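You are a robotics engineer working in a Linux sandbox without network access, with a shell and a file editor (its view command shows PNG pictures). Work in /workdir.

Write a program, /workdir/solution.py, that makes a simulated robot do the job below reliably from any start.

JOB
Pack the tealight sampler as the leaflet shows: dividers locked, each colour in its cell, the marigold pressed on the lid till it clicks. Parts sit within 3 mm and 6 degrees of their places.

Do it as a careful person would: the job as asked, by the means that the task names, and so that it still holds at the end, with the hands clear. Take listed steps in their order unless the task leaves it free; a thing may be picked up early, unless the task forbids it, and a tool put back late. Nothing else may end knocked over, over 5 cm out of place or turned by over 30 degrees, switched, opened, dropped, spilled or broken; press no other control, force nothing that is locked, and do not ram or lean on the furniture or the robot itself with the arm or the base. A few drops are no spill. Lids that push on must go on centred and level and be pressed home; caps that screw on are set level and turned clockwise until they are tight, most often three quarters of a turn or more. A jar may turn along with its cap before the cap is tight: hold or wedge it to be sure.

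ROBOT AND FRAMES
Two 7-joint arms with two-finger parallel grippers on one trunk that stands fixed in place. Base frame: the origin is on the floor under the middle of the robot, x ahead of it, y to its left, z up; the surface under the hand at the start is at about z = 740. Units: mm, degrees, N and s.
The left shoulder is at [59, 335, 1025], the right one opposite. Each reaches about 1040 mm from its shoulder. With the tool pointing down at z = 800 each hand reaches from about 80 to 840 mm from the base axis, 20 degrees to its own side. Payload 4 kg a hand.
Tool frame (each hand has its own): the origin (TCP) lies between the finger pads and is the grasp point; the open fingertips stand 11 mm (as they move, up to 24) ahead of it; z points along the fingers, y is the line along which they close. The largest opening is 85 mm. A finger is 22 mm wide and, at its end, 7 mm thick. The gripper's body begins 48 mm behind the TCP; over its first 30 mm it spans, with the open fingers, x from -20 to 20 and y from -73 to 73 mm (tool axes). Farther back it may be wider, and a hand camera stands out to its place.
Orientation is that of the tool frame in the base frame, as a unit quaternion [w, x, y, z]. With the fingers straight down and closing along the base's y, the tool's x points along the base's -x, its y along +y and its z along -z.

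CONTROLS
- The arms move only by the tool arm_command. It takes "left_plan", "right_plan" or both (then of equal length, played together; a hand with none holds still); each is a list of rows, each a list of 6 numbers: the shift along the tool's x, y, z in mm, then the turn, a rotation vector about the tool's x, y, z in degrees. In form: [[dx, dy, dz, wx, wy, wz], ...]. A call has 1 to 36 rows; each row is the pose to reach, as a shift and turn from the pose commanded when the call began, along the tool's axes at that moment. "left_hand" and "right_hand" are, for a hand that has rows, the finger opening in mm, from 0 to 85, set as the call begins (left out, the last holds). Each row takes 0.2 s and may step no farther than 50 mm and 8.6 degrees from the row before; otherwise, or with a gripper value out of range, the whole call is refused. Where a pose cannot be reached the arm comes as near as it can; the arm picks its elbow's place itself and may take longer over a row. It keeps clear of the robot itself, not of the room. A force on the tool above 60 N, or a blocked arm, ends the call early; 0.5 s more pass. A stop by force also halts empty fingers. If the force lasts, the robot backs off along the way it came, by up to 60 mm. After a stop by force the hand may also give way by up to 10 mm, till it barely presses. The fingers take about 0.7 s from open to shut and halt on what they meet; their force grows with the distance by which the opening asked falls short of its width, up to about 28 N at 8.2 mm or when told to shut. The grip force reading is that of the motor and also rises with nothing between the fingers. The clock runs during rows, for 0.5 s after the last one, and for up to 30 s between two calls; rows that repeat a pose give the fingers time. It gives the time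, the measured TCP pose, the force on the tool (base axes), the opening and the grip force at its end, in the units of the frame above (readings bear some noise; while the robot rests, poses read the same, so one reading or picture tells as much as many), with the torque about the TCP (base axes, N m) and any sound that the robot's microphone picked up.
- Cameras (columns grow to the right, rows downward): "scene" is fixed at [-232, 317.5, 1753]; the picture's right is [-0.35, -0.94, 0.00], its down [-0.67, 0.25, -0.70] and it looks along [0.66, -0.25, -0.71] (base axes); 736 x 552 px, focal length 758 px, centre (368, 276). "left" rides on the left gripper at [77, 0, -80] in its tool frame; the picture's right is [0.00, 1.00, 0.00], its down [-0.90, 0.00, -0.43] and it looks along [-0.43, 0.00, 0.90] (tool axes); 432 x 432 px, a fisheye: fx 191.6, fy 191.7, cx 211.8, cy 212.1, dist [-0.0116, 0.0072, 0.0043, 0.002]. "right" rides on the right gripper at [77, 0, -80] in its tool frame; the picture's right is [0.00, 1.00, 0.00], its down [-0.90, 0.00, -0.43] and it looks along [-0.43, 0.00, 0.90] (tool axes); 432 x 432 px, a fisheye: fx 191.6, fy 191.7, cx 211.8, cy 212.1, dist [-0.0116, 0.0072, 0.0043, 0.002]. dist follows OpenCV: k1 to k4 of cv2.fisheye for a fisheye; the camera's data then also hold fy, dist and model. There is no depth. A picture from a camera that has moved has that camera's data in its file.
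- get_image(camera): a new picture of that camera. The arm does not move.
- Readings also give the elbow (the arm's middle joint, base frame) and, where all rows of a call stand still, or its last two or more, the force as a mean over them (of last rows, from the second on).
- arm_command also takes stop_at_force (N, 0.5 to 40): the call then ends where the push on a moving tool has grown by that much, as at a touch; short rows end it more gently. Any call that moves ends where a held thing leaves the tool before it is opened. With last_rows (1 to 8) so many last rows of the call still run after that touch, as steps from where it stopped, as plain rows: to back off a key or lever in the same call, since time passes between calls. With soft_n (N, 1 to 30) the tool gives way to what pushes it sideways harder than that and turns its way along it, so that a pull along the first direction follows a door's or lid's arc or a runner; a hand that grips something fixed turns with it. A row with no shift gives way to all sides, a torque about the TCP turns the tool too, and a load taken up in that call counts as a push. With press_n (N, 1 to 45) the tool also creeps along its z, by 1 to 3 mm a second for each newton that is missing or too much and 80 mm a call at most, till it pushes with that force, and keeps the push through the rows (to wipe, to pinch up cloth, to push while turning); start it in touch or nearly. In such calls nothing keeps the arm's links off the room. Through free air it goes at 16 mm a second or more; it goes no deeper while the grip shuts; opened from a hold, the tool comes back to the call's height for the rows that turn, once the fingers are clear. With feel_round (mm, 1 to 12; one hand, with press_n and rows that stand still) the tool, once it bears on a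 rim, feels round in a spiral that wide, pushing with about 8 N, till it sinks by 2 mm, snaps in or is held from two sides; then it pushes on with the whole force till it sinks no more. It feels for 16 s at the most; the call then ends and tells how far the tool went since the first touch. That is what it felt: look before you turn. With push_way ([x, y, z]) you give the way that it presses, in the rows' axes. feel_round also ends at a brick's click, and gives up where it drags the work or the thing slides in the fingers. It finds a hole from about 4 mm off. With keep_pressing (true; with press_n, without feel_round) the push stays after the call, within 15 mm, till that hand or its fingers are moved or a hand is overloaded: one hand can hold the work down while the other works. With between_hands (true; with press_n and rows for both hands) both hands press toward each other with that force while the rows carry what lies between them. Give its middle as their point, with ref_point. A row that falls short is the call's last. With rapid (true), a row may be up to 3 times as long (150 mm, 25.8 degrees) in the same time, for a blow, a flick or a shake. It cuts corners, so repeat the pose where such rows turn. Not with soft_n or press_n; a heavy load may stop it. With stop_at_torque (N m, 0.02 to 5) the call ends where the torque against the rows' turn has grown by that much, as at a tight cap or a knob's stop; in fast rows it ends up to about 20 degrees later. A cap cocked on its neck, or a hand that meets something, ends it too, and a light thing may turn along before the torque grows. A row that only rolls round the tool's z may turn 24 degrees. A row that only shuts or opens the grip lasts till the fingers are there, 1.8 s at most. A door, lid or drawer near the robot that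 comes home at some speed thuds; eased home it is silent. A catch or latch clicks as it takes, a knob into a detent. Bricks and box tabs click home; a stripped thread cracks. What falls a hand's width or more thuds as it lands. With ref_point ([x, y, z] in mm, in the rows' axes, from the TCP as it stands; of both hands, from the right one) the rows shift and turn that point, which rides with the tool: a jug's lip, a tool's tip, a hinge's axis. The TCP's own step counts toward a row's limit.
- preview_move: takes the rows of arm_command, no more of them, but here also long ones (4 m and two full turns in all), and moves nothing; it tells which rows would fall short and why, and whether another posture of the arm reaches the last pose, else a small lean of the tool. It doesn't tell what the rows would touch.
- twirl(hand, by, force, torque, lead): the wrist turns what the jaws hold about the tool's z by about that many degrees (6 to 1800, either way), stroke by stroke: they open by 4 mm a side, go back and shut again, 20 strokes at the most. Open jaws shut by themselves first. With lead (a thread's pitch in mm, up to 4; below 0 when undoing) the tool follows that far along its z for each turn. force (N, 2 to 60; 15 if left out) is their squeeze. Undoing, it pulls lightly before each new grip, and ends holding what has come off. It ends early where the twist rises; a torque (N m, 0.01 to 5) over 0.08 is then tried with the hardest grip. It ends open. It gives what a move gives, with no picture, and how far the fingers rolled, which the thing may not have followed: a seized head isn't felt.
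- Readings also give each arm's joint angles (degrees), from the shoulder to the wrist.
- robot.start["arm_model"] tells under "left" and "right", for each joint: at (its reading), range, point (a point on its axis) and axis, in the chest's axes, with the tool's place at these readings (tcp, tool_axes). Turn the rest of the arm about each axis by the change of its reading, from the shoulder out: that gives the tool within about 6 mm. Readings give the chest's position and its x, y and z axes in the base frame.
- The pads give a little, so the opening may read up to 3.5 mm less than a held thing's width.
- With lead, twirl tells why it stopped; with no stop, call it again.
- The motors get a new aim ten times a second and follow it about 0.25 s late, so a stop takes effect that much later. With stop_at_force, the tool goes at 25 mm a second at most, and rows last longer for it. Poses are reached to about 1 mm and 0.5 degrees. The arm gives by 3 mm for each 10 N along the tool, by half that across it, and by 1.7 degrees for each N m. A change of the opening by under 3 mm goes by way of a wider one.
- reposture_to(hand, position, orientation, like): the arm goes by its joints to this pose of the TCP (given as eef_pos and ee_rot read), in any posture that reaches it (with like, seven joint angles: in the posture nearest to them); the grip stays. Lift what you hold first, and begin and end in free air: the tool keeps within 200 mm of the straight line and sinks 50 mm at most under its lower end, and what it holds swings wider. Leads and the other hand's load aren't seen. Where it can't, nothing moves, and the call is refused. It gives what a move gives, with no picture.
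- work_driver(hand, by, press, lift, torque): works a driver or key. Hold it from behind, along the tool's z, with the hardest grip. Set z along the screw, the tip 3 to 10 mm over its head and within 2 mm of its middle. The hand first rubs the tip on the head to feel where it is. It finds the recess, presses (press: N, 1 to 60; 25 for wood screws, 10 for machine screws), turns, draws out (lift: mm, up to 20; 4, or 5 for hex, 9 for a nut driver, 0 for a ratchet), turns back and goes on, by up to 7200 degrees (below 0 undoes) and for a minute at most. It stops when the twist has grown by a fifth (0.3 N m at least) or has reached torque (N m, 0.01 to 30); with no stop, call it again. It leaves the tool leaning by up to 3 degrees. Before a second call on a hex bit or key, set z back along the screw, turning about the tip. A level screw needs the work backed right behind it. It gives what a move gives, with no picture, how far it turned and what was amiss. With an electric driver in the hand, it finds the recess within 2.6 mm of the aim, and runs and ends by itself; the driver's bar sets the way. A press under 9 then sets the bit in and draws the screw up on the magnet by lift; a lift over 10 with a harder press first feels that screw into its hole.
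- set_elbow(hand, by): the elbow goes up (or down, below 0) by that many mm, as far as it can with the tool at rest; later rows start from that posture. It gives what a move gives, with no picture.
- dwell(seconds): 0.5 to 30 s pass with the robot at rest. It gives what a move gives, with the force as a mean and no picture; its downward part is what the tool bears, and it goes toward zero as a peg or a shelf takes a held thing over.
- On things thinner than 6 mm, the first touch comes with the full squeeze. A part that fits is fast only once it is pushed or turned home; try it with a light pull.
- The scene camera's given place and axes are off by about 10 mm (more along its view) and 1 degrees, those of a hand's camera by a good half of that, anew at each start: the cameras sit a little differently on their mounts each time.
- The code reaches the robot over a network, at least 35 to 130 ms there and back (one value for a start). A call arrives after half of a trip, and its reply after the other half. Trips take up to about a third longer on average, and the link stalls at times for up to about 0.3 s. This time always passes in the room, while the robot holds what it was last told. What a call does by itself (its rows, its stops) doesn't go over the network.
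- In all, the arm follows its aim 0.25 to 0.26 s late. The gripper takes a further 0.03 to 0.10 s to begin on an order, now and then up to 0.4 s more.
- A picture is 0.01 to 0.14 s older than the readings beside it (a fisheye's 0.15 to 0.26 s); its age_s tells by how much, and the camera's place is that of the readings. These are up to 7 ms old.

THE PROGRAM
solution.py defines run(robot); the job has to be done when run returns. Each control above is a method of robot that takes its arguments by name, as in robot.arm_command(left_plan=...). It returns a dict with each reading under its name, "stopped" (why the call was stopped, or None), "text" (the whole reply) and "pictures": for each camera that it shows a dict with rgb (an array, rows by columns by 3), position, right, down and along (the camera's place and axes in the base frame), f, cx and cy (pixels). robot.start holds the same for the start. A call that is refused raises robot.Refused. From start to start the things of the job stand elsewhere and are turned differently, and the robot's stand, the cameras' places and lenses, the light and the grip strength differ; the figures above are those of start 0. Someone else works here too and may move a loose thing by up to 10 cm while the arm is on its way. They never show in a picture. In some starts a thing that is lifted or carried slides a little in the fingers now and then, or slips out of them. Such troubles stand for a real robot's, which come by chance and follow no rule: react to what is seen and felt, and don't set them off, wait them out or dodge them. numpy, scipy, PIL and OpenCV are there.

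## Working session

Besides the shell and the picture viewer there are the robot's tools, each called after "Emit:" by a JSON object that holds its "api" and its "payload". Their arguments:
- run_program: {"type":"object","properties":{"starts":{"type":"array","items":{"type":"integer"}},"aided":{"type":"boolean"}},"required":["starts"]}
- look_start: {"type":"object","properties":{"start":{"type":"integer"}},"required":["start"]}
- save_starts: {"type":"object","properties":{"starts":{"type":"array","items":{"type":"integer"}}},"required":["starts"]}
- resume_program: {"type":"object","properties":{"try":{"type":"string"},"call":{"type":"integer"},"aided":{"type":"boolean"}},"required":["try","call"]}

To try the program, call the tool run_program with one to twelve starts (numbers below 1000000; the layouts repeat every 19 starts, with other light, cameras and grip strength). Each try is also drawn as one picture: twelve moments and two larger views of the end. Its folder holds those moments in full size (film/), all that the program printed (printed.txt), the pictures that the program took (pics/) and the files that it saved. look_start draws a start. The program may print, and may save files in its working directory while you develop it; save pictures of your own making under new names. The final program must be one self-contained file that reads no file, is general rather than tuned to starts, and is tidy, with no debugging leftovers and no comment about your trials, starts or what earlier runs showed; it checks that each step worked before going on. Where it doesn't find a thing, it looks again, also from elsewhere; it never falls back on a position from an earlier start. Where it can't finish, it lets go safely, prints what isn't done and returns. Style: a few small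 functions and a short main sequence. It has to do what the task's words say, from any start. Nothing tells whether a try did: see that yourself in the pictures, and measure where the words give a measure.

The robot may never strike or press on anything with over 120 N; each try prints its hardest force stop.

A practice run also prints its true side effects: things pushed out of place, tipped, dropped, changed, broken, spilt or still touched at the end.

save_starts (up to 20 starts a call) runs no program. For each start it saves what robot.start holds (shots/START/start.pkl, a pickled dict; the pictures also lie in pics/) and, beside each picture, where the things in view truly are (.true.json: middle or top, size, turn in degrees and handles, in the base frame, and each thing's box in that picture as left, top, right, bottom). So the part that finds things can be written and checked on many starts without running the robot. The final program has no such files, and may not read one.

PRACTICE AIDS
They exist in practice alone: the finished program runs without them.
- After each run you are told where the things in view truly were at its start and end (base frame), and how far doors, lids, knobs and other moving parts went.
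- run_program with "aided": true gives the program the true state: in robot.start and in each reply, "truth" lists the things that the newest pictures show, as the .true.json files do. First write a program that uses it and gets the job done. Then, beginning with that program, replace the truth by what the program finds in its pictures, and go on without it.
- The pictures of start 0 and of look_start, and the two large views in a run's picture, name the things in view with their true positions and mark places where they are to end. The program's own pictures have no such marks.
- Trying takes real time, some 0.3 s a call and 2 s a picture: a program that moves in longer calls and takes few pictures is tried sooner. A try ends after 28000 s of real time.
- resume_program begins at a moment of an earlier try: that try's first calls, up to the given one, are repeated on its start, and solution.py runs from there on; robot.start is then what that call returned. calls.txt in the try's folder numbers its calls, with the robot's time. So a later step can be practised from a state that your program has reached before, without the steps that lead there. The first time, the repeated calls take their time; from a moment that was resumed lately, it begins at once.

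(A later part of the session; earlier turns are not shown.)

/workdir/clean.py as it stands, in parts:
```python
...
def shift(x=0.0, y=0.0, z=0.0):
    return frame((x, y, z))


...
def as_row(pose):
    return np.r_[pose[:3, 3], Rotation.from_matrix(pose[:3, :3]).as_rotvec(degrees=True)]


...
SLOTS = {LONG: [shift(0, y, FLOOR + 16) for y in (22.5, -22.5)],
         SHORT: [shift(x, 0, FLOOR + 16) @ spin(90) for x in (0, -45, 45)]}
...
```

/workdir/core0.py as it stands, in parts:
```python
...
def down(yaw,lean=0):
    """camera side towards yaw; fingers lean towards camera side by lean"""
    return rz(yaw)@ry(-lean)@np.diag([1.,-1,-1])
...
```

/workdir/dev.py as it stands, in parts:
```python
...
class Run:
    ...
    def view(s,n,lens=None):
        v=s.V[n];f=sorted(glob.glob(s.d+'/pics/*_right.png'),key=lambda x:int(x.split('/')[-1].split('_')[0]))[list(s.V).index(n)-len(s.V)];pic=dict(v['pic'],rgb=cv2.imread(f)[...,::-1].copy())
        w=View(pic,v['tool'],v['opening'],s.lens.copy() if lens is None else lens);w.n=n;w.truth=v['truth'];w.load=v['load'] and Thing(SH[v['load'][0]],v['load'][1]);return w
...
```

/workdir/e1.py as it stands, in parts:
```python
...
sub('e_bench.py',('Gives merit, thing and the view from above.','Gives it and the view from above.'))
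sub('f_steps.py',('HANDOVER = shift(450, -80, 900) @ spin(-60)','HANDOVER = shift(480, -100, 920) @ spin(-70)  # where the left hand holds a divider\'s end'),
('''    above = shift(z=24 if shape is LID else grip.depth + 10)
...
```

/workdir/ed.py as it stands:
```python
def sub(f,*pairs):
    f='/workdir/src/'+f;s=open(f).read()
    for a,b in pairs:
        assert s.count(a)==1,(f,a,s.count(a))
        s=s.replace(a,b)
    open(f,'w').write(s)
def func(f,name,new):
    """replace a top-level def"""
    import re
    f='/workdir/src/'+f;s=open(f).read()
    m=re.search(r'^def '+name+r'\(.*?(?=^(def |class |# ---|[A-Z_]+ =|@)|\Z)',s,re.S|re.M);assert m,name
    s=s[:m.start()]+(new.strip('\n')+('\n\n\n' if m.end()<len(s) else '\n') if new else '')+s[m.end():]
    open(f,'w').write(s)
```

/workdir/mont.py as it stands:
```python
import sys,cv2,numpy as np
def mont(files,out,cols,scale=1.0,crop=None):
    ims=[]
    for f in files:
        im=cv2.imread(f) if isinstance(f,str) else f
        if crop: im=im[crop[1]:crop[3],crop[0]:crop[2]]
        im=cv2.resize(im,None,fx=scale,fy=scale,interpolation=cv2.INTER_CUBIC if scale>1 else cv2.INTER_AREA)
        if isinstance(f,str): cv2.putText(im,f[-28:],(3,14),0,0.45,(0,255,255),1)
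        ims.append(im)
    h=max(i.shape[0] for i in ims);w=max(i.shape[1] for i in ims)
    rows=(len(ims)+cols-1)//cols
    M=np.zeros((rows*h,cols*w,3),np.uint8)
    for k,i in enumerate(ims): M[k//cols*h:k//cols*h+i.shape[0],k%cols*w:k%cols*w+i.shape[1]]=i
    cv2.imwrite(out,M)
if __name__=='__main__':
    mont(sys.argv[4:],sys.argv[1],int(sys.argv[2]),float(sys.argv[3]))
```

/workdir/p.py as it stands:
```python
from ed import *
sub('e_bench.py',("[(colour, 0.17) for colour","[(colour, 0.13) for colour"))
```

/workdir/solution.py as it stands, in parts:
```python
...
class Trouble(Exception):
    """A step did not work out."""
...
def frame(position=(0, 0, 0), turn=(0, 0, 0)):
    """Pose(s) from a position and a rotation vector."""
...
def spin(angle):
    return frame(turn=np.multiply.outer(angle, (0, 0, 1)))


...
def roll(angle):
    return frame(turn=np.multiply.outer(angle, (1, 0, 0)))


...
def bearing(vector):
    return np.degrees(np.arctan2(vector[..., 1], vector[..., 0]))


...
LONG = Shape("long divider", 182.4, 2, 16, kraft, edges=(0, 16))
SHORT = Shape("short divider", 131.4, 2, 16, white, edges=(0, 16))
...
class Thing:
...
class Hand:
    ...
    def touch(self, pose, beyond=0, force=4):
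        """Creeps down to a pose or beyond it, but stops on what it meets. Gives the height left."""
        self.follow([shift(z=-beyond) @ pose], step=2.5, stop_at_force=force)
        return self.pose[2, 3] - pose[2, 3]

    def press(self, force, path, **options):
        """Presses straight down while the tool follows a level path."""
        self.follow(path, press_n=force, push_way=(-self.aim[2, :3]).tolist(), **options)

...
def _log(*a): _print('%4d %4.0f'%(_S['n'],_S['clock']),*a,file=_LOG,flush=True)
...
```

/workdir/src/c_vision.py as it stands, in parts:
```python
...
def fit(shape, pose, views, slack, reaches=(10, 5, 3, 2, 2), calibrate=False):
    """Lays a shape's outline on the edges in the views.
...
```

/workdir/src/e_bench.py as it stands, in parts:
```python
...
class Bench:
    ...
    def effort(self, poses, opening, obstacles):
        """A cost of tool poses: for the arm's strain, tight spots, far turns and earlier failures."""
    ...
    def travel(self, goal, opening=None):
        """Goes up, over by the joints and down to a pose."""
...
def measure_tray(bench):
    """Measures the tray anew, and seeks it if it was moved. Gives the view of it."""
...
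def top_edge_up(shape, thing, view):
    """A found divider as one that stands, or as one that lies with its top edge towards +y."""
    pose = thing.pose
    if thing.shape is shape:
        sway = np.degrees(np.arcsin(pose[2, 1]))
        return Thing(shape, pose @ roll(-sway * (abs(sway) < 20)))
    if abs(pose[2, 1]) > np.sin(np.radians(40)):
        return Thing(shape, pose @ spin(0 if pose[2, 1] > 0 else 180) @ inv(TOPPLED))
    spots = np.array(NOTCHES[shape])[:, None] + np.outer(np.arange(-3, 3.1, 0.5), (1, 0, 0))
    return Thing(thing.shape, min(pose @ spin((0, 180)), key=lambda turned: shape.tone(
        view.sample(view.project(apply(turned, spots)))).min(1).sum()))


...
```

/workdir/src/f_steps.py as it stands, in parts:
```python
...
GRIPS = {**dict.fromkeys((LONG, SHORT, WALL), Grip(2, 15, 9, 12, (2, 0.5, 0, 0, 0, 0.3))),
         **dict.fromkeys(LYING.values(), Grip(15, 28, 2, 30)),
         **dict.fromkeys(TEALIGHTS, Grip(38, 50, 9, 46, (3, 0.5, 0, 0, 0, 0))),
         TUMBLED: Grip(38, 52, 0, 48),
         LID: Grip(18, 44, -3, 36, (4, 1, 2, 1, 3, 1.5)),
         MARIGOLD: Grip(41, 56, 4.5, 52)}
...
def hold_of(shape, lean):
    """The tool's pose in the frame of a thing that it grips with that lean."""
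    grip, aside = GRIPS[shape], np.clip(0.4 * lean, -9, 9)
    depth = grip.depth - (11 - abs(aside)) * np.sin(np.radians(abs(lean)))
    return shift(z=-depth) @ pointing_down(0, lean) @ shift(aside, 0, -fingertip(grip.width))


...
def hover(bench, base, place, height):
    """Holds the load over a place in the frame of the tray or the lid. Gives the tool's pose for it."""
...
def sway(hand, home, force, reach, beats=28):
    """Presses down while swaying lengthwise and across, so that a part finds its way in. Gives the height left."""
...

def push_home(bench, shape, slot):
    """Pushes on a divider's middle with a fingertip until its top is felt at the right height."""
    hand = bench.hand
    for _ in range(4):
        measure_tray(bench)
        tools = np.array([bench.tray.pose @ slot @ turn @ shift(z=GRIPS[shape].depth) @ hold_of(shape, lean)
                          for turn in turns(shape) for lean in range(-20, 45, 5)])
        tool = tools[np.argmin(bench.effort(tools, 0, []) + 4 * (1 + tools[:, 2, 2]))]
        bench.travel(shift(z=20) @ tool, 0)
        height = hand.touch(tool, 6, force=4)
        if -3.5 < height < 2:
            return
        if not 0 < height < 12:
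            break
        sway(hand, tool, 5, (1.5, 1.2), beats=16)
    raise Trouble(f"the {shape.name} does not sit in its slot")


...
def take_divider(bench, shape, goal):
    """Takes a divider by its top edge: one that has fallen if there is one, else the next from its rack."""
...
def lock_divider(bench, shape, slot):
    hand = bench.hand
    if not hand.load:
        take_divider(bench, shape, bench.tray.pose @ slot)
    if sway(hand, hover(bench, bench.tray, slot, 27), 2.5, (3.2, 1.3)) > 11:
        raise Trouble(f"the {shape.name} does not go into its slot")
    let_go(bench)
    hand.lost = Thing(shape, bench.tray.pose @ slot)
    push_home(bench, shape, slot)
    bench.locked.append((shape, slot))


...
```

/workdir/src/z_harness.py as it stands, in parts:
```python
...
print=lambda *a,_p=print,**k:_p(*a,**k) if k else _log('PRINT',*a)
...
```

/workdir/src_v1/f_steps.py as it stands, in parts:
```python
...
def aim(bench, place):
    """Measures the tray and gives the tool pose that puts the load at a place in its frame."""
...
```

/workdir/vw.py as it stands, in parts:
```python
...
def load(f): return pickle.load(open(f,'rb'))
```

```bash
cd /workdir; cat src/c_vision.py; cat dev.py; cat src/z_harness.py
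```

```text
# ---------------------------------------------------------------- pictures

CAMERA = np.array([77.0, 0.0, -80.0])
LENS_SLACK = np.array([6, 6, 6, 1, 1, 1, 1.0])


def fingertip(opening):
    """How far the fingertips stand ahead of the TCP."""
    return np.interp(opening, (0, 20, 38, 60, 85), (23.9, 24.3, 22.8, 18.9, 11.1))


class View:
    """A picture of the hand camera. lens corrects its place, its axes and its focal length."""

    def __init__(self, picture, tool, opening, lens, load=None):
        self.picture, self.tool, self.opening, self.lens, self.load = picture, tool, opening, lens, load
        self.eye = (tool @ shift(*CAMERA))[:3, 3]
        self.axes = np.array([picture["right"], picture["down"], picture["along"]], float)
        self.rgb = picture["rgb"].astype(np.float32)

    def project(self, points, lens=None):
        lens, pic = self.lens if lens is None else lens, self.picture
        ray = ((points - self.eye) @ self.axes.T - lens[:3]) @ frame(turn=lens[3:6])[:3, :3]
        aside = np.hypot(ray[..., 0], ray[..., 1]) + 1e-9
        angle = np.arctan2(aside, ray[..., 2])
        radius = angle * np.polyval(np.r_[pic["dist"][::-1], 1], angle ** 2) * (1 + lens[6] / 100)
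        return ray[..., :2] * (radius / aside)[..., None] * (pic["f"], pic["fy"]) + (pic["cx"], pic["cy"])

    def sees(self, points):
        """Which points are in the picture and not behind the gripper or its load."""
        eye = CAMERA + self.lens[:3] @ self.axes @ self.tool[:3, :3]
        ray = apply(inv(self.tool), points) - eye
        seen = norm(self.project(points) - (self.picture["cx"], self.picture["cy"]), axis=-1) < 205
        for face in (13, -13):
            share = (face - eye[0]) / np.minimum(ray[..., 0], -1e-6)
            y, z = eye[1] + share * ray[..., 1], eye[2] + share * ray[..., 2]
            beside = (np.abs(y) > self.opening / 2 - 2) & (z < fingertip(self.opening) + 3)
            seen &= (share > 1) | ~(beside | (z < -36))
        if self.load:
            eye, ray = apply(inv(self.load.pose), eye[None])[0], ray @ self.load.pose[:3, :3]
            for depth in (0, self.load.shape.height):
                share = -(eye[2] + depth) / np.minimum(ray[..., 2:], -1e-6)
                seen &= self.load.shape.outside(eye + share * ray) > 4
        return seen

    def sample(self, pixels):
        pixels = pixels.astype(np.float32)
        rgb = cv2.remap(self.rgb, pixels[..., 0], pixels[..., 1], cv2.INTER_CUBIC)
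        return np.maximum(rgb, 0)

    def edges(self, shape, pose, lens, reach):
        """Outline points that should show, and the edge found across each, within reach px."""
        points, normals = shape.outline()
        facing = ((apply(inv(pose), self.eye[None]) - points) * normals).sum(1) > 0
        layers = points - np.multiply.outer(shape.edges, facing[:, None] * (0, 0, 1))
        keep = self.sees(apply(pose, layers[0])) & (facing | (not shape.near_side))
        points, normals = layers[0, keep], normals[keep]
        if not keep.any():
            return points, np.zeros((0, 2)), np.zeros((0, 2)), np.zeros(0, bool)
        pixels = self.project(apply(pose, layers[:, keep]), lens)
        along = self.project(apply(pose, points + np.cross((0, 0, 1), normals)), lens) - pixels[0]
        across = along[:, ::-1] * (-1, 1) / norm(along, axis=1, keepdims=True)
        steps = np.arange(-reach - 1, reach + 1.01, 0.125)
        profile = np.mean([shape.tone(self.sample(layer[:, None] + across[:, None] * steps[:, None]))
                           for layer in pixels], axis=0)
        drop = -8 * ndimage.gaussian_filter1d(profile, 5, axis=1, order=1, mode="nearest")[:, 8:-8]
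        best = (drop * (1 - 0.5 * (steps[8:-8] / reach) ** 2)).argmax(1)
        return points, pixels[0] + across * steps[8 + best, None], across, drop.max(1) > 0.02


def fit(shape, pose, views, slack, reaches=(10, 5, 3, 2, 2), calibrate=False):
    """Lays a shape's outline on the edges in the views.

    slack tells how far the pose may be off, along and about its own axes.
    Gives the pose and the share of the outline that met an edge.
    """
    sigma, lens = np.r_[slack, LENS_SLACK * calibrate], views[0].lens
    parts = [shape, shape.detail] if shape.detail else [shape]

    def state(scaled):
        change = np.zeros(13)
        change[sigma > 0] = scaled * sigma[sigma > 0]
        return pose @ frame(change[:3], change[3:6]), lens + change[6:]

    def misses(scaled):
        moved, corrected = state(scaled)
        return np.concatenate([((view.project(apply(moved, points), corrected) - pixels) * across).sum(1)
                               for view, points, pixels, across, _ in matches])

    scaled = np.zeros(np.count_nonzero(sigma))
    unit = np.eye(len(scaled))
    for reach in reaches:
        matches = [(view, *view.edges(part, *state(scaled), reach)) for view in views for part in parts]
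        found = np.concatenate([match[-1] for match in matches])
        if found.sum() < 10:
            return pose, 0.0
        for _ in range(3):
            miss = misses(scaled)
            slopes = np.array([misses(scaled + 0.01 * axis) - miss for axis in unit]) / 0.01
            weighted = slopes * found / (1 + (miss / max(reach / 4, 1)) ** 2)
            scaled -= np.linalg.solve(weighted @ slopes.T + unit, weighted @ miss + scaled)
    miss = np.abs(misses(scaled))
    moved, lens[:] = state(scaled)
    tolerance = np.concatenate([np.full(len(points), max(1, 200 / norm(view.eye - moved[:3, 3])))
                                for view, points, *_ in matches])
    merit = found * np.clip(1.5 - miss / tolerance, 0, 1)
    shares = np.split(merit, np.cumsum([len(match[1]) for match in matches])[len(parts) - 1:-1:len(parts)])
    return moved, min(share.mean() for share in shares if len(share))


def best_fit(shape, poses, views, slack):
    return max((fit(shape, pose, views, slack) for pose in poses), key=lambda result: result[1])


def hidden_by(shape, middles, eye, points):
    """How far, from 0 to 1, the sight lines from an eye to points pass through a disc with these middles."""
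    start, rays = apply(inv(middles), eye[None]), (points - eye) @ middles[..., :3, :3]
    faces = [(side * shape.height / 2 - start[..., 2]) / rays[..., 2] for side in (-1, 1)]
    closest = -(start * rays)[..., :2].sum(-1) / (rays[..., :2] ** 2).sum(-1)
    share = np.clip(closest, np.minimum(*faces), np.maximum(*faces))
    return np.clip(0.5 - shape.outside(start + share[..., None] * rays), 0, 1)


def fit_blots(shape, near, views, others):
    """Lays a disc, turned any way, over the blots of its colour. Gives its middle and how well it agrees."""
    grid = level_grid(near, 45, 1.8)
    points = grid.reshape(-1, 3)
    blots = [np.clip(shape.tone(view.sample(view.project(grid))).ravel() / 0.12 - 1, -1, 1) * view.sees(points)
             * np.prod([1 - hidden_by(shape, other.middle(), view.eye, points) for other in others], axis=0) for view in views]

    def middles(values):
        return frame(near[:3, 3] + values[:3].T) @ spin(values[3]) @ pitch(values[4])

    def mismatch(values):
        return -sum(hidden_by(shape, middles(values), view.eye, points) @ blot for view, blot in zip(views, blots))

    best = differential_evolution(mismatch, [(-15, 15), (-15, 15), (-25, 18), (-20, 200), (-100, 100)], seed=0,
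                                  popsize=10, maxiter=60, tol=0.004, polish=False, vectorized=True, updating="deferred")
    return middles(best.x), -best.fun / sum(hidden_by(shape, middles(best.x), view.eye, points).sum() for view in views)


def shows_wick(shape, face, view):
    """Whether a pale mark stands out from the colour and the grain in the middle of a tealight's face."""
    rgb = view.sample(view.project(apply(face, level_grid(np.eye(4), 12, 0.5))))
    tone = ndimage.gaussian_filter(shape.tone(rgb), 1)
    mark = (ndimage.grey_closing(tone, 11) - tone)[12:-12, 12:-12].max() / max(np.median(tone), 0.2)
    return mark > 0.06 + 6 / (10 + rgb.mean())


def plan_view(views, grid, tone):
    """The tone at each point of a level grid, blended from the views that see it best."""
    total, weights = np.zeros(grid.shape[:2]), np.zeros(grid.shape[:2])
    for view in views:
        seen = ndimage.uniform_filter(view.sees(grid).astype(float), 9, mode="nearest")
        weight = np.maximum(2 * seen - 1, 0) ** 2 * (300 / norm(grid - view.eye, axis=-1)) ** 8
        total += weight * tone(view.sample(view.project(grid)))
        weights += weight
    seen = weights > 1e-9
    values = total / np.maximum(weights, 1e-9)
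    return np.where(seen, values, np.median(values[seen]) if seen.any() else 0).astype(np.float32)


def stencil(shape, yaw, step, rows):
    """Weights that compare a shape, or parallel rows of it, with a band round it."""
    count = int((np.hypot(shape.length, shape.width + np.ptp(rows)) / 2 + 20) / step)
    points = level_grid(np.eye(4), count * step, step) @ spin(yaw)[:3, :3]
    outside = np.min([shape.outside(points - (0, row, 0)) for row in rows], axis=0) / step
    inner = np.clip(0.5 - outside, 0, 1) * (outside > -12)
    band = np.clip(2.5 - np.abs(outside - 3), 0, 1)
    return (inner / inner.sum() - band / band.sum()).astype(np.float32)


def level_grid(middle, reach, step):
    steps = np.arange(-reach, reach + step / 2, step)
    return middle[:3, 3] + np.stack(np.broadcast_arrays(steps[:, None], steps[None], 0), -1)


def search(shape, views, middle, reach, allowed=None, count=1, rows=(0,)):
    """The best level matches of a shape round a place, as (contrast, pose), best first."""
    step = max(2, shape.width / 40, min(reach, shape.length) / 60, shape.disc * reach / 200)
    grid = level_grid(middle, reach + shape.length / 2, step)
    tone = plan_view(views, grid, shape.tone)
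    yaws = [0] if shape.disc else np.arange(0, 180, 3)
    best, best_yaw = np.full(tone.shape, -1.0), np.zeros(tone.shape)
    for yaw in yaws:
        score = cv2.filter2D(tone, -1, stencil(shape, yaw, step, rows), borderType=cv2.BORDER_REPLICATE)
        best_yaw[score > best] = yaw
        best = np.maximum(best, score)
    best[norm(grid - middle[:3, 3], axis=-1) > reach] = -1
    if allowed:
        best[~allowed(grid)] = -1
    matches = []
    for _ in range(count):
        peak = np.unravel_index(best.argmax(), best.shape)
        matches.append((best[peak], shift(*grid[peak]) @ spin(best_yaw[peak])))
        best[norm(grid - grid[peak], axis=-1) < 30] = -1
    return matches

import glob,pickle,json,time,sys,os
for f in sorted(glob.glob('/workdir/src/[a-g]_*.py')): exec(compile(open(f).read(),f,'exec'))
np.set_printoptions(precision=2,suppress=True,linewidth=200)
from mont import mont
def toolpose(r):
    T=np.eye(4);T[:3,3]=r['right_eef_pos'];T[:3,:3]=Rotation.from_quat(r['right_ee_rot'],scalar_first=True).as_matrix();return T
def startview(s):
    st=pickle.load(open(f'shots/{s}/start.pkl','rb'));return View(st['pictures']['right'],toolpose(st),85,np.zeros(7))
def truth(s):
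    T={}
    for f in glob.glob(f'shots/{s}/pics/*.true.json'):
        d=json.load(open(f))
        for t in (d if isinstance(d,list) else d.get('things',d)): T[(t['name'],tuple(t['centre']))]=t
    return list(T.values())
def pklview(f,gap,lens):
    pic,(p,R),tr=pickle.load(open(f,'rb'));T=np.eye(4);T[:3,3]=p;T[:3,:3]=R;return View(pic,T,gap,lens)
def draw(im,view,shape,pose,col=(0,0,255),k=1):
    P,N=shape.outline();u=view.project(apply(pose,P))
    for p in u: cv2.circle(im,(int((p[0]+.5)*k),int((p[1]+.5)*k)),1,col,-1)
def bgr(view,k=1):
    return cv2.resize(view.picture['rgb'][...,::-1].copy(),None,fx=k,fy=k,interpolation=cv2.INTER_CUBIC)
def xyy(T): return np.r_[T[:3,3],bearing(T[:,0]),tilt(T)]
SH={x.name:x for x in (MAT,TRAY,LID,RIBBON,LONG,SHORT,ROSE,LAVENDER,MINT,MARIGOLD,WALL,*LYING.values())}
class Run:
    def __init__(s,d):
        s.d=sorted(glob.glob(f"/workdir/runs/{d}*"))[0];s.D=pickle.load(open(s.d+'/dev.pkl','rb'));s.lens=s.D['lens'].copy();s.fits=s.D['fits'];s.V=s.D['views']
    def view(s,n,lens=None):
        v=s.V[n];f=sorted(glob.glob(s.d+'/pics/*_right.png'),key=lambda x:int(x.split('/')[-1].split('_')[0]))[list(s.V).index(n)-len(s.V)];pic=dict(v['pic'],rgb=cv2.imread(f)[...,::-1].copy())
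        w=View(pic,v['tool'],v['opening'],s.lens.copy() if lens is None else lens);w.n=n;w.truth=v['truth'];w.load=v['load'] and Thing(SH[v['load'][0]],v['load'][1]);return w
def crop(view,P,k=3,pad=25,size=None):
    u=view.project(P);lo=np.clip(u.min(0)-pad,0,431).astype(int);hi=np.clip(u.max(0)+pad,1,432).astype(int)
    if size: c=(lo+hi)//2;lo=np.clip(c-np.array(size)//2,0,432-np.array(size));hi=lo+size
    return lo,hi
def showfit(view,shape,pose,k=3,size=None,label=''):
    im=bgr(view,k)
    for part in filter(None,(shape,shape.detail)):
        P,U,A,ok=view.edges(part,pose,view.lens,2)
        for p,o in zip(view.project(apply(pose,P)),ok): cv2.circle(im,(int((p[0]+.5)*k),int((p[1]+.5)*k)),1,(0,0,255) if o else (255,0,0),-1)
    lo,hi=crop(view,apply(pose,shape.outline()[0]),size=size);im=im[lo[1]*k:hi[1]*k,lo[0]*k:hi[0]*k].copy()
    cv2.putText(im,f'{view.n} {label}',(3,14),0,.5,(0,255,255),1);return im
class FakeRobot:
    def __init__(s,n): s.start=pickle.load(open(f'/workdir/shots/{n}/start.pkl','rb'))
def state(R,n):
    b=Bench(FakeRobot(n));b.hand.lens[:]=R.lens
    b.mat=Thing(MAT,facing_away([f for f in R.fits if f['who']=='survey'][-1]['out']));f=[f for f in R.fits if f['who']=='survey'][-1]
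    views=[R.view(k) for k in f['views']]
    b.leaflet=Thing(replace(LEAFLET,length=900),level(b.mat.pose@shift(y=200),TABLE_TOP))
    find_leaflet(b,views);find_lid(b,views,b.mat.pose,600);find_tray(b,views,b.mat.pose,400);find_dividers(b,views);find_discs(b,views,b.mat.pose,680)
    return b


# ======== development harness
import pickle as _pk, time as _tm, traceback as _tb
np.set_printoptions(precision=1,suppress=True,linewidth=220)
_LOG=open('log.txt','w');_S={'n':0,'truth':None,'clock':0,'views':{},'fits':[],'bench':None,'calls':[],'q':None}
_print=print;_QUIET=False
def _log(*a): _print('%4d %4.0f'%(_S['n'],_S['clock']),*a,file=_LOG,flush=True)
def _xyy(T): return np.r_[T[:3,3],bearing(T[:,0]),tilt(T)]
class _Proxy:
    def __init__(s,r): s._r=r;s.start=r.start;s.Refused=r.Refused
    def __getattr__(s,name):
        f=getattr(s._r,name)
        def call(**kw):
            _S['n']+=1
            t0=_tm.time();r=f(**kw);_S['t_'+name[:3]]=_S.get('t_'+name[:3],0)+_tm.time()-t0;_S['clock']=r.get('clock',_S['clock'])
            _S['calls'].append((_S['n'],name,{k:(v[-1] if k.endswith('plan') else v) for k,v in kw.items()},{k:v for k,v in r.items() if k not in('pictures','truth')}))
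            if r.get('truth'): _S['truth']=r['truth']
            if 'right_joint angles' in r:_S['q']=np.array(r['right_joint angles'])
            if r.get('heard'): _log('   HEARD',r['heard'],r.get('the right tool went since the first touch',''))
            if r.get('stopped') and 'as much as was asked' not in r['stopped']: _log('   STOP',r['stopped'][:150])
            if 'right_force' in r and norm(r['right_force'])>8: _log('   FORCE',r['right_force'])
            return r
        return call
def _near(shape,T):
    L=[t for t in _S['truth'] or [] if shape.name.replace('fallen ','') in t['name']]
    if not L: return None
    c=(T@shift(z=-shape.height/2))[:3,3];t=min(L,key=lambda t:norm(t['centre']-c))
    return 'vs true %s yaw %.1f tilt %s'%(c-t['centre'],0 if shape.disc else (bearing(T[:,0])-t['yaw']+90)%180-90,t.get('tilt'))
_fit=fit
def fit(shape,pose,views,slack,*a,**k):
    lens=views[0].lens.copy()
    T,q=_fit(shape,pose,views,slack,*a,**k)
    import sys;who=sys._getframe(1).f_code.co_name
    _S['fits'].append(dict(who=who,shape=shape.name,pose=pose,views=[getattr(v,'n',0) for v in views],slack=slack,a=a,k=k,out=T,q=q,lens=lens))
    if not _QUIET: _log('  fit',who,shape.name[:5],'q%.2f'%q,_xyy(T).round().astype(int),'d',as_row(inv(pose)@T)[np.array(slack)>0],_near(shape,T) or '',np.round(views[0].lens,2).tolist() if k.get('calibrate') else '')
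    return T,q
_search=search
def search(shape,views,middle,reach,*a,**k):
    m=_search(shape,views,middle,reach,*a,**k)
    if reach>200 or not shape.disc:_log('  search',shape.name,' '.join('%.2f(%.0f,%.0f)'%(c,*T[:2,3]) for c,T in m))
    return m
def _wrap(cls,name,after):
    f=getattr(cls,name)
    def g(s,*a,**k):
        r=f(s,*a,**k);after(s,r,*a,**k);return r
    setattr(cls,name,g)
def _looked(h,v):
    v.n=_S['n'];_S['views'][v.n]=dict(pic={k:x for k,x in v.picture.items() if k!='rgb'},tool=v.tool,opening=v.opening,truth=_S['truth'],load=h.load and (h.load.shape.name,h.load.pose))
_wrap(Hand,'look',_looked)
_wrap(Hand,'touch',lambda h,r,pose,beyond=0,force=4:_log('  touch',force,'left %.1f'%r,'stopped' if h.stopped else '','err',as_row(inv(pose)@h.pose),'gap',h.opening,'q',_S['q'].round().astype(int)[2:]))
_plan=plan_grasp
def plan_grasp(bench,thing,goal,**k):
    r=_plan(bench,thing,goal,**k);T=thing.pose@r[1]@r[0]
    _log('  plan lean %.0f skew %.0f'%(np.degrees(np.arcsin(T[2,0])),bearing(r[1][:,0])),'span %.0f'%norm(wrist(T)),'effort %.1f'%bench.effort(T[None],GRIPS[thing.shape].opening,bench.obstacles(thing,*bench.racks))[0]);return r
_sway=sway
def sway(hand,home,force,*a,**k):
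    r=_sway(hand,home,force,*a,**k);_log('  sway',force,'left %.1f'%r,'err',as_row(inv(home)@hand.pose),'gap',hand.opening);return r
_persist=persist
def persist(step,bench,*a):
    _log('STEP',step.__name__,*[getattr(x,'name',x) for x in a[:1]]);_persist(step,bench,*a)
_pick=pick
def pick(bench,shape,place):
    _log('PICK',shape.name);return _pick(bench,shape,place)
_ti=Trouble.__init__
def _tinit(s,*a): _ti(s,*a);_log('TROUBLE',*a,_S['q'].round().astype(int))
Trouble.__init__=_tinit
_wrap(Bench,'__init__',lambda b,r,*a:_S.update(bench=b))
_run=run
print=lambda *a,_p=print,**k:_p(*a,**k) if k else _log('PRINT',*a)
def run(robot):
    try: _run(_Proxy(robot))
    except Exception: _log('CRASH',_tb.format_exc()[-900:])
    finally: _log('NOTE cpu %.0f'%_tm.process_time(),{k:round(v) for k,v in _S.items() if k[:2]=='t_'});_pk.dump(dict(calls=_S['calls'],views=_S['views'],fits=_S['fits'],lens=_S['bench'].hand.lens),open('dev.pkl','wb'))
_ff=find_fallen
def find_fallen(bench,shape,near):
    global _QUIET
    _QUIET=True
    try: t=_ff(bench,shape,near)
    finally: _QUIET=False
    S=t.pose if t.shape is shape else t.pose@inv(TOPPLED)
    _log('NOTE found',t.shape.name,_xyy(t.pose).round(),_near(shape,S));return t
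_mt=measure_tumbled
def measure_tumbled(bench,thing):
    M=_mt(bench,thing);_log('NOTE tumbled',thing.shape.name,M[:3,3].round(),'tilt %.0f way %.0f'%(tilt(M),bearing(M[:,2])),_near(thing.shape,M@shift(z=7.5)));return M
_fb=fit_blots
def fit_blots(shape,near,views,others):
    M,q=_fb(shape,near,views,others);_S['fits'].append(dict(who='blots',shape=shape.name,pose=near,views=[v.n for v in views],out=M,q=q,others=[o.pose for o in others]));_log('  blots q %.2f'%q);return M,q
_tt=take_tealight
def take_tealight(bench,shape,place):
    _log('PICK',shape.name);return _tt(bench,shape,place)
```

```bash
cd /workdir; cat > t29.py <<'E'
from dev import *
import re
rows=[]
for d in sorted(glob.glob('runs/028_*')+glob.glob('runs/030_*')):
    R=Run(d.split('/')[1])
    L=open(d+'/log.txt').read().split('\n');step=-1;use={}
    for l in L:
        if 'STEP' in l: cur=l.split()[3]; step+=cur=='lock_divider'
        if 'fit measure_tray' in l and cur=='lock_divider': use[int(l.split()[0])]=step
    for f in R.fits:
        if f['who']=='measure_tray' and f['views'][0] in use and f['q']>.7:
            v=R.view(f['views'][0])
            if v.load: continue
            k=use[v.n];S=[(sh,s) for sh,ss in SLOTS.items() for s in ss]
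            for j,(sh,s) in enumerate(S):
                if j<k or j>k+1: continue
                P=f['out']@s;T,q=fit(sh,P,[v],(2,2,0,0,0,1),(4,3,2));r=as_row(inv(P)@T)
                tr=[t for t in v.truth or [] if sh.name in t['name']];c=(P@shift(z=-8))[:3,3]
                e=min([(norm(t['centre']-c)) for t in tr]+[99])
                rows.append((int(d.split('/')[1][:3]),int(d.split('start')[1]),v.n,j,j==k,e,q,r[0],r[1],r[5]))
rows=np.array(rows,float);np.save('t29.npy',rows)
for name,m in (('long',rows[:,3]<2),('short',rows[:,3]>=2)):
    a=rows[m&(rows[:,4]==1)];b=rows[m&(rows[:,4]==0)]
    print(name,len(a),'q',np.percentile(a[:,6],[0,5,25,50]),'dx',np.percentile(abs(a[:,7]),[50,95,100]),'dy',np.percentile(abs(a[:,8]),[50,95,100]),'yaw',np.percentile(abs(a[:,9]),[50,95,100]))
    print(' empty',len(b),np.percentile(b[:,6],[50,75,95,100]))
a=rows[rows[:,4]==1];print(a[(a[:,6]<.6)|(a[:,5]>3)|(abs(a[:,8])>1.5)])
E
python3 t29.py
```

```text
long 43 q [0.   0.09 0.97 0.98] dx [0.8  1.79 2.05] dy [0.15 0.55 0.58] yaw [0.07 0.27 0.29]
 empty 21 [0.   0.   0.05 0.07]
short 77 q [0.   0.1  0.93 0.94] dx [0.23 2.35 2.69] dy [0.58 2.66 5.08] yaw [0.24 1.71 6.44]
 empty 72 [0.   0.   0.16 0.18]
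[[ 28.    38.   101.     3.     1.     7.95   0.97  -1.22  -2.07   0.24]
 [ 28.    41.   110.     4.     1.     8.26   0.88   0.58   1.05  -0.03]
 [ 28.    47.    65.     1.     1.    44.45   0.     0.    -0.    -0.  ]
 [ 28.    47.   126.     2.     1.    99.     0.     0.     0.    -0.  ]
 [ 28.    50.    49.     0.     1.    99.     0.     0.    -0.     0.  ]
 [ 30.    40.   107.     3.     1.    44.03   0.    -0.    -0.     0.  ]
 [ 30.    40.   134.     3.     1.     6.01   0.9   -1.43   1.83   0.24]
 [ 30.    51.   116.     4.     1.     6.66   0.95  -1.16  -0.72  -1.13]
 [ 30.    52.   126.     3.     1.     9.89   0.58   2.34  -2.34  -1.44]
 [ 30.    52.   132.     3.     1.    19.78   0.     0.     0.    -0.  ]
 [ 30.    52.   148.     3.     1.    20.78   0.12   2.69  -0.99  -0.34]
 [ 30.    53.    66.     1.     1.    44.28   0.     0.     0.     0.  ]
 [ 30.    53.   121.     2.     1.    99.     0.    -0.     0.    -0.  ]
 [ 30.    56.   102.     3.     1.     9.23   0.89   0.89  -2.65   1.21]
 [ 30.    56.   108.     3.     1.    10.05   0.99   1.19  -4.59   1.71]
 [ 30.    56.   113.     3.     1.    10.33   0.93  -0.15  -5.08   1.22]
 [ 30.    57.   114.     4.     1.     8.74   0.88  -0.48   1.4    1.03]
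 [ 30.    57.   121.     4.     1.     9.2    0.94  -0.14   2.54   1.74]
 [ 30.    57.   128.     4.     1.     9.2    0.94   0.48   2.7    1.83]
 [ 30.    57.   135.     4.     1.     7.12   0.99   1.85  -0.43   4.24]
 [ 30.    57.   154.     4.     1.     7.06   0.93   1.16   3.82   6.44]]
```

```bash
cd /workdir; python3 - <<'E'
import numpy as np
np.set_printoptions(precision=2,suppress=True,linewidth=200)
r=np.load('t29.npy');a=r[(r[:,4]==1)&(r[:,5]<3)]
for m in (a[:,3]<2,a[:,3]>=2): print(m.sum(),a[m,6].min(),abs(a[m,7:]).max(0), np.percentile(a[m,5],[50,95,100]))
E
grep -h "sway\|touch 4" runs/028_start3[89]/log.txt | cut -c1-120 | head -30; cat show.py; grep -n "measure_tray" runs/028_start39/log.txt | head -8 | cut -c1-100
```

```text
40 0.9487501961059109 [2.05 0.58 0.29] [0.64 1.23 1.38]
59 0.9133007258274854 [2.41 1.45 1.51] [0.93 1.61 1.91]
  39   95   sway 2.5 left 0.3 err [ 0.2  0.2 -0.3 -0.1  0.2 -0.2] gap 1.8
  46  112   touch 4 left -0.7 stopped err [-0.4 -0.2  0.7 -0.  -0.1  0. ] gap 0.0 q [ 19  44 -18  73 -58]
  60  137   sway 2.5 left -0.7 err [-0.7 -0.7  0.6  0.1  0.1 -0.2] gap 1.9
  66  152   touch 4 left -1.4 stopped err [ 0.3 -1.   1.6  0.1 -0.1 -0.1] gap 0.0 q [ 18  37  -3  70 -71]
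  78  177   sway 2.5 left -0.5 err [ 1.2 -0.5  0.6 -0.1  0.2  0. ] gap 1.9
  85  190   touch 4 left -0.7 stopped err [ 0.1  0.2  0.8 -0.   0.2  0.2] gap 0.0 q [-8 45  6 66 21]
  97  213   sway 2.5 left 6.8 err [-0.4 -0.4 -6.8 -0.1  0.  -0.4] gap 2.3
 103  224   touch 4 left 6.8 stopped err [ 0.   1.  -6.9 -0.   0.   0.1] gap 0.1 q [-10  47   5  61  26]
 104  228   sway 5 left 5.8 err [ 0.8  1.1 -5.7 -0.1  0.3  0.5] gap 0.1
 109  238   touch 4 left -0.8 stopped err [ 0.  -0.1  0.8  0.1  0.1 -0.1] gap 0.0 q [-10  47   5  60  26]
 120  261   sway 2.5 left 2.2 err [-0.7  0.9 -2.3 -0.1  0.1 -0.1] gap 1.9
 126  272   touch 4 left -0.7 stopped err [ 1.5  1.4  0.7  0.1 -0.1 -0.3] gap 0.2 q [-6 40  6 73 18]
 357  653   sway 2.5 left 0.1 err [-0.2 -0.1 -0.2  0.  -0.1 -0.2] gap 16.0
 358  656   sway 15 left -0.6 err [ 0.3 -0.5  0.6  0.4  0.2  0. ] gap 16.0
from dev import *
ims=[]
for a in sys.argv[3:]:
    run,ns=a.split(':');R=Run(run.replace('_','_start'))
    for n in ns.split(','):
        n=min(k for k in R.V if k>=int(n));im=bgr(R.view(n));cv2.putText(im,f'{run[-2:]}:{n}',(3,14),0,.5,(0,255,255),1);ims.append(im)
mont(ims,'m.png',int(sys.argv[1]),float(sys.argv[2]))grep: runs/028_start39/log.txt: No such file or directory
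```

```bash
cd /workdir; python3 show.py 3 1.4 028_38:27,40,61,79,98,121
```

```text
(no output)
```

View /workdir/m.png

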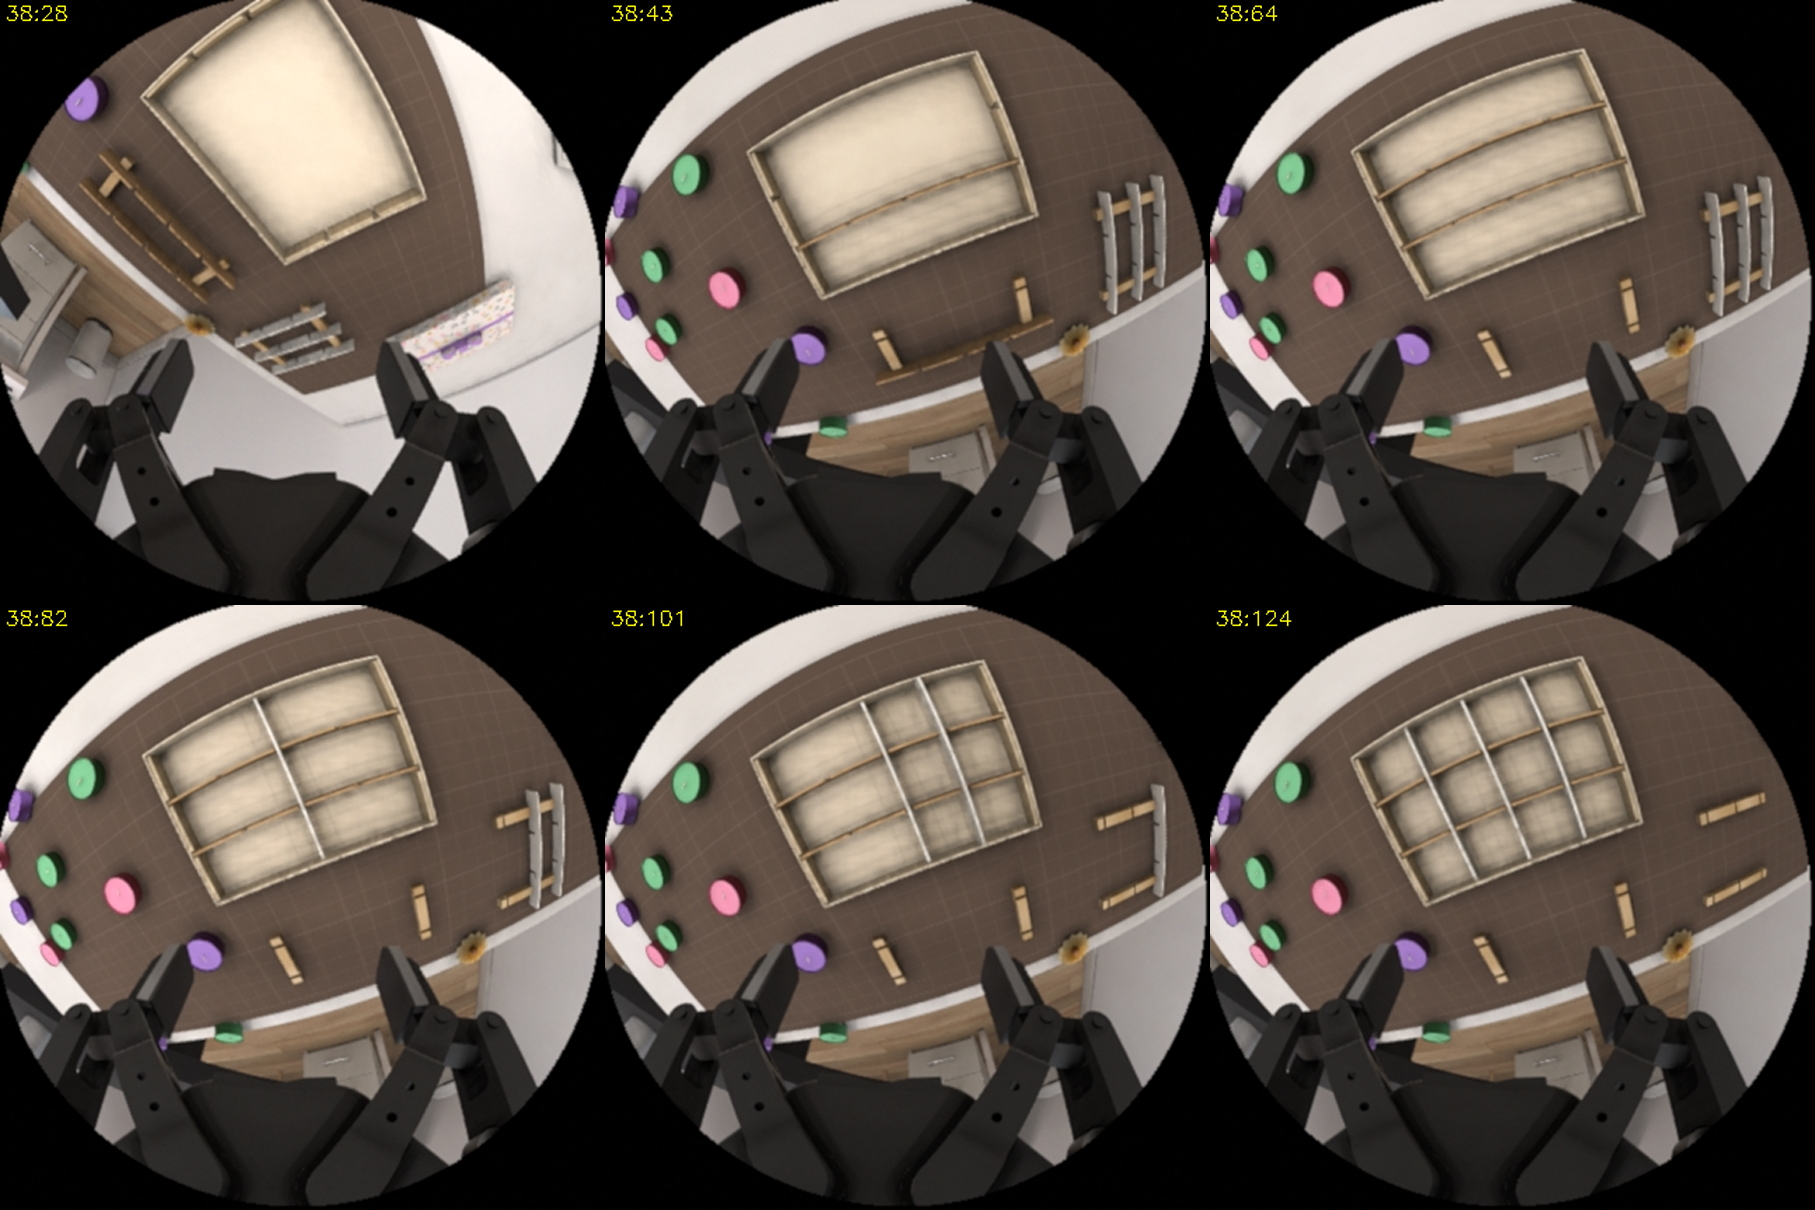

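```bash
cd /workdir; cp -r src src_v3; cat > e.py <<'E'
from ed import *
func('f_steps.py','sway','''def sway(hand, home, force, reach, beats=28, periods=(6, 2.5, 3.7), until=2):
    """Presses down while swaying lengthwise and across, so that a part finds its way in. Gives the height left."""
    beat = np.arange(beats)[:, None]
    waves = np.interp(beat / (beats - 1), (0, 0.14, 0.84, 1), (0, 1, 1, 0)) * np.sin(np.pi * beat / periods)
    spot = shift(*home[:3, 3]) @ spin(bearing(home[:, 1]) + 90)
    path = spot @ frame(waves * (*reach, 0), waves * (0, 0, 1)) @ inv(spot) @ home
    for _ in range(3):
        hand.press(force, shift(z=hand.aim[2, 3] - home[2, 3]) @ path)
        if hand.pose[2, 3] - home[2, 3] < until:
            break
    return hand.pose[2, 3] - home[2, 3]
''')
func('f_steps.py','push_home','''def seat_divider(bench, slot):
    """Feels lengthwise for the way past the rim, then across for the slot. Gives the height left."""
    hand = bench.hand
    home = hover(bench, bench.tray, slot, 23)
    left = sway(hand, home, 2.5, (3.2, 1), beats=13, until=13)
    return left if left < 2 else sway(hand, home, 2.5, (0, 3), beats=17, periods=(6, 8, 2.7))


def check_divider(bench, shape, slot):
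    """Sees that a divider runs along its slot, and feels with a fingertip that it is all the way down."""
    view, place = measure_tray(bench), bench.tray.pose @ slot
    pose, quality = fit(shape, place, [view], (2, 2, 0, 0, 0, 1), (4, 3, 2))
    if quality < 0.5 or abs((inv(place) @ pose)[1, 3]) > 2.5:
        raise Trouble(f"the {shape.name} is not in its slot")
    tools = np.array([place @ turn @ shift(z=GRIPS[shape].depth) @ hold_of(shape, lean)
                      for turn in turns(shape) for lean in range(-20, 45, 5)])
    tool = tools[np.argmin(bench.effort(tools, 0, []) + 4 * (1 + tools[:, 2, 2]))]
    bench.travel(shift(z=20) @ tool, 0)
    if not -3.5 < bench.hand.touch(tool, 6, force=4) < 2:
        raise Trouble(f"the {shape.name} is not down in its slot")
''')
sub('f_steps.py',('''    if sway(hand, hover(bench, bench.tray, slot, 27), 2.5, (3.2, 1.3)) > 11:
        raise''','''    if not any(seat_divider(bench, slot) < enough for enough in (5, 5, 11)):
        raise'''),('    push_home(bench, shape, slot)','    check_divider(bench, shape, slot)'))
sub('e_bench.py',('''        sway = np.degrees(np.arcsin(pose[2, 1]))
        return Thing(shape, pose @ roll(-sway * (abs(sway) < 20)))''','''        slant = np.degrees(np.arcsin(pose[2, 1]))
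        return Thing(shape, pose @ roll(-slant * (abs(slant) < 20)))'''))
E
python3 e.py
cat > x9.py <<'E'
_E=((0,0),(1.5,2),(-1.5,-2),(2.5,-1),(-2.5,1),(0,3),(0,-3))
def trials(bench,shape,slot,T):
    hand=bench.hand
    while T:
        if not hand.load: take_divider(bench,shape,bench.tray.pose@slot)
        s,e=T.pop(0);t0=_S['clock'];T0=bench.tray.pose
        left=seat_divider(bench,SLOTS[shape][s]@shift(*e));t1=_S['clock'];measure_tray(bench);d=as_row(inv(T0)@bench.tray.pose)
        _log('TRIAL',shape.name[:4],s,e[0],e[1],'%.1f %.1f %.1f %.1f %.1f'%(left,t1-t0,d[0],d[1],d[5]))
_p2=persist
def persist(step,bench,*a):
    if step is lock_divider and a[1] is SLOTS[LONG][0]: _p2(trials,bench,*a,[(s,e) for e in _E for s in (0,1)])
    if step is lock_divider and a[1] is SLOTS[SHORT][1]: _p2(trials,bench,*a,[(s,e) for e in _E for s in (1,2)])
    if step is fill_cell: raise Trouble('end of experiment')
    _p2(step,bench,*a)
E
./build.sh x9.py; python3 -c "import ast;ast.parse(open('solution.py').read())"
```

```text
1435 clean.py
```

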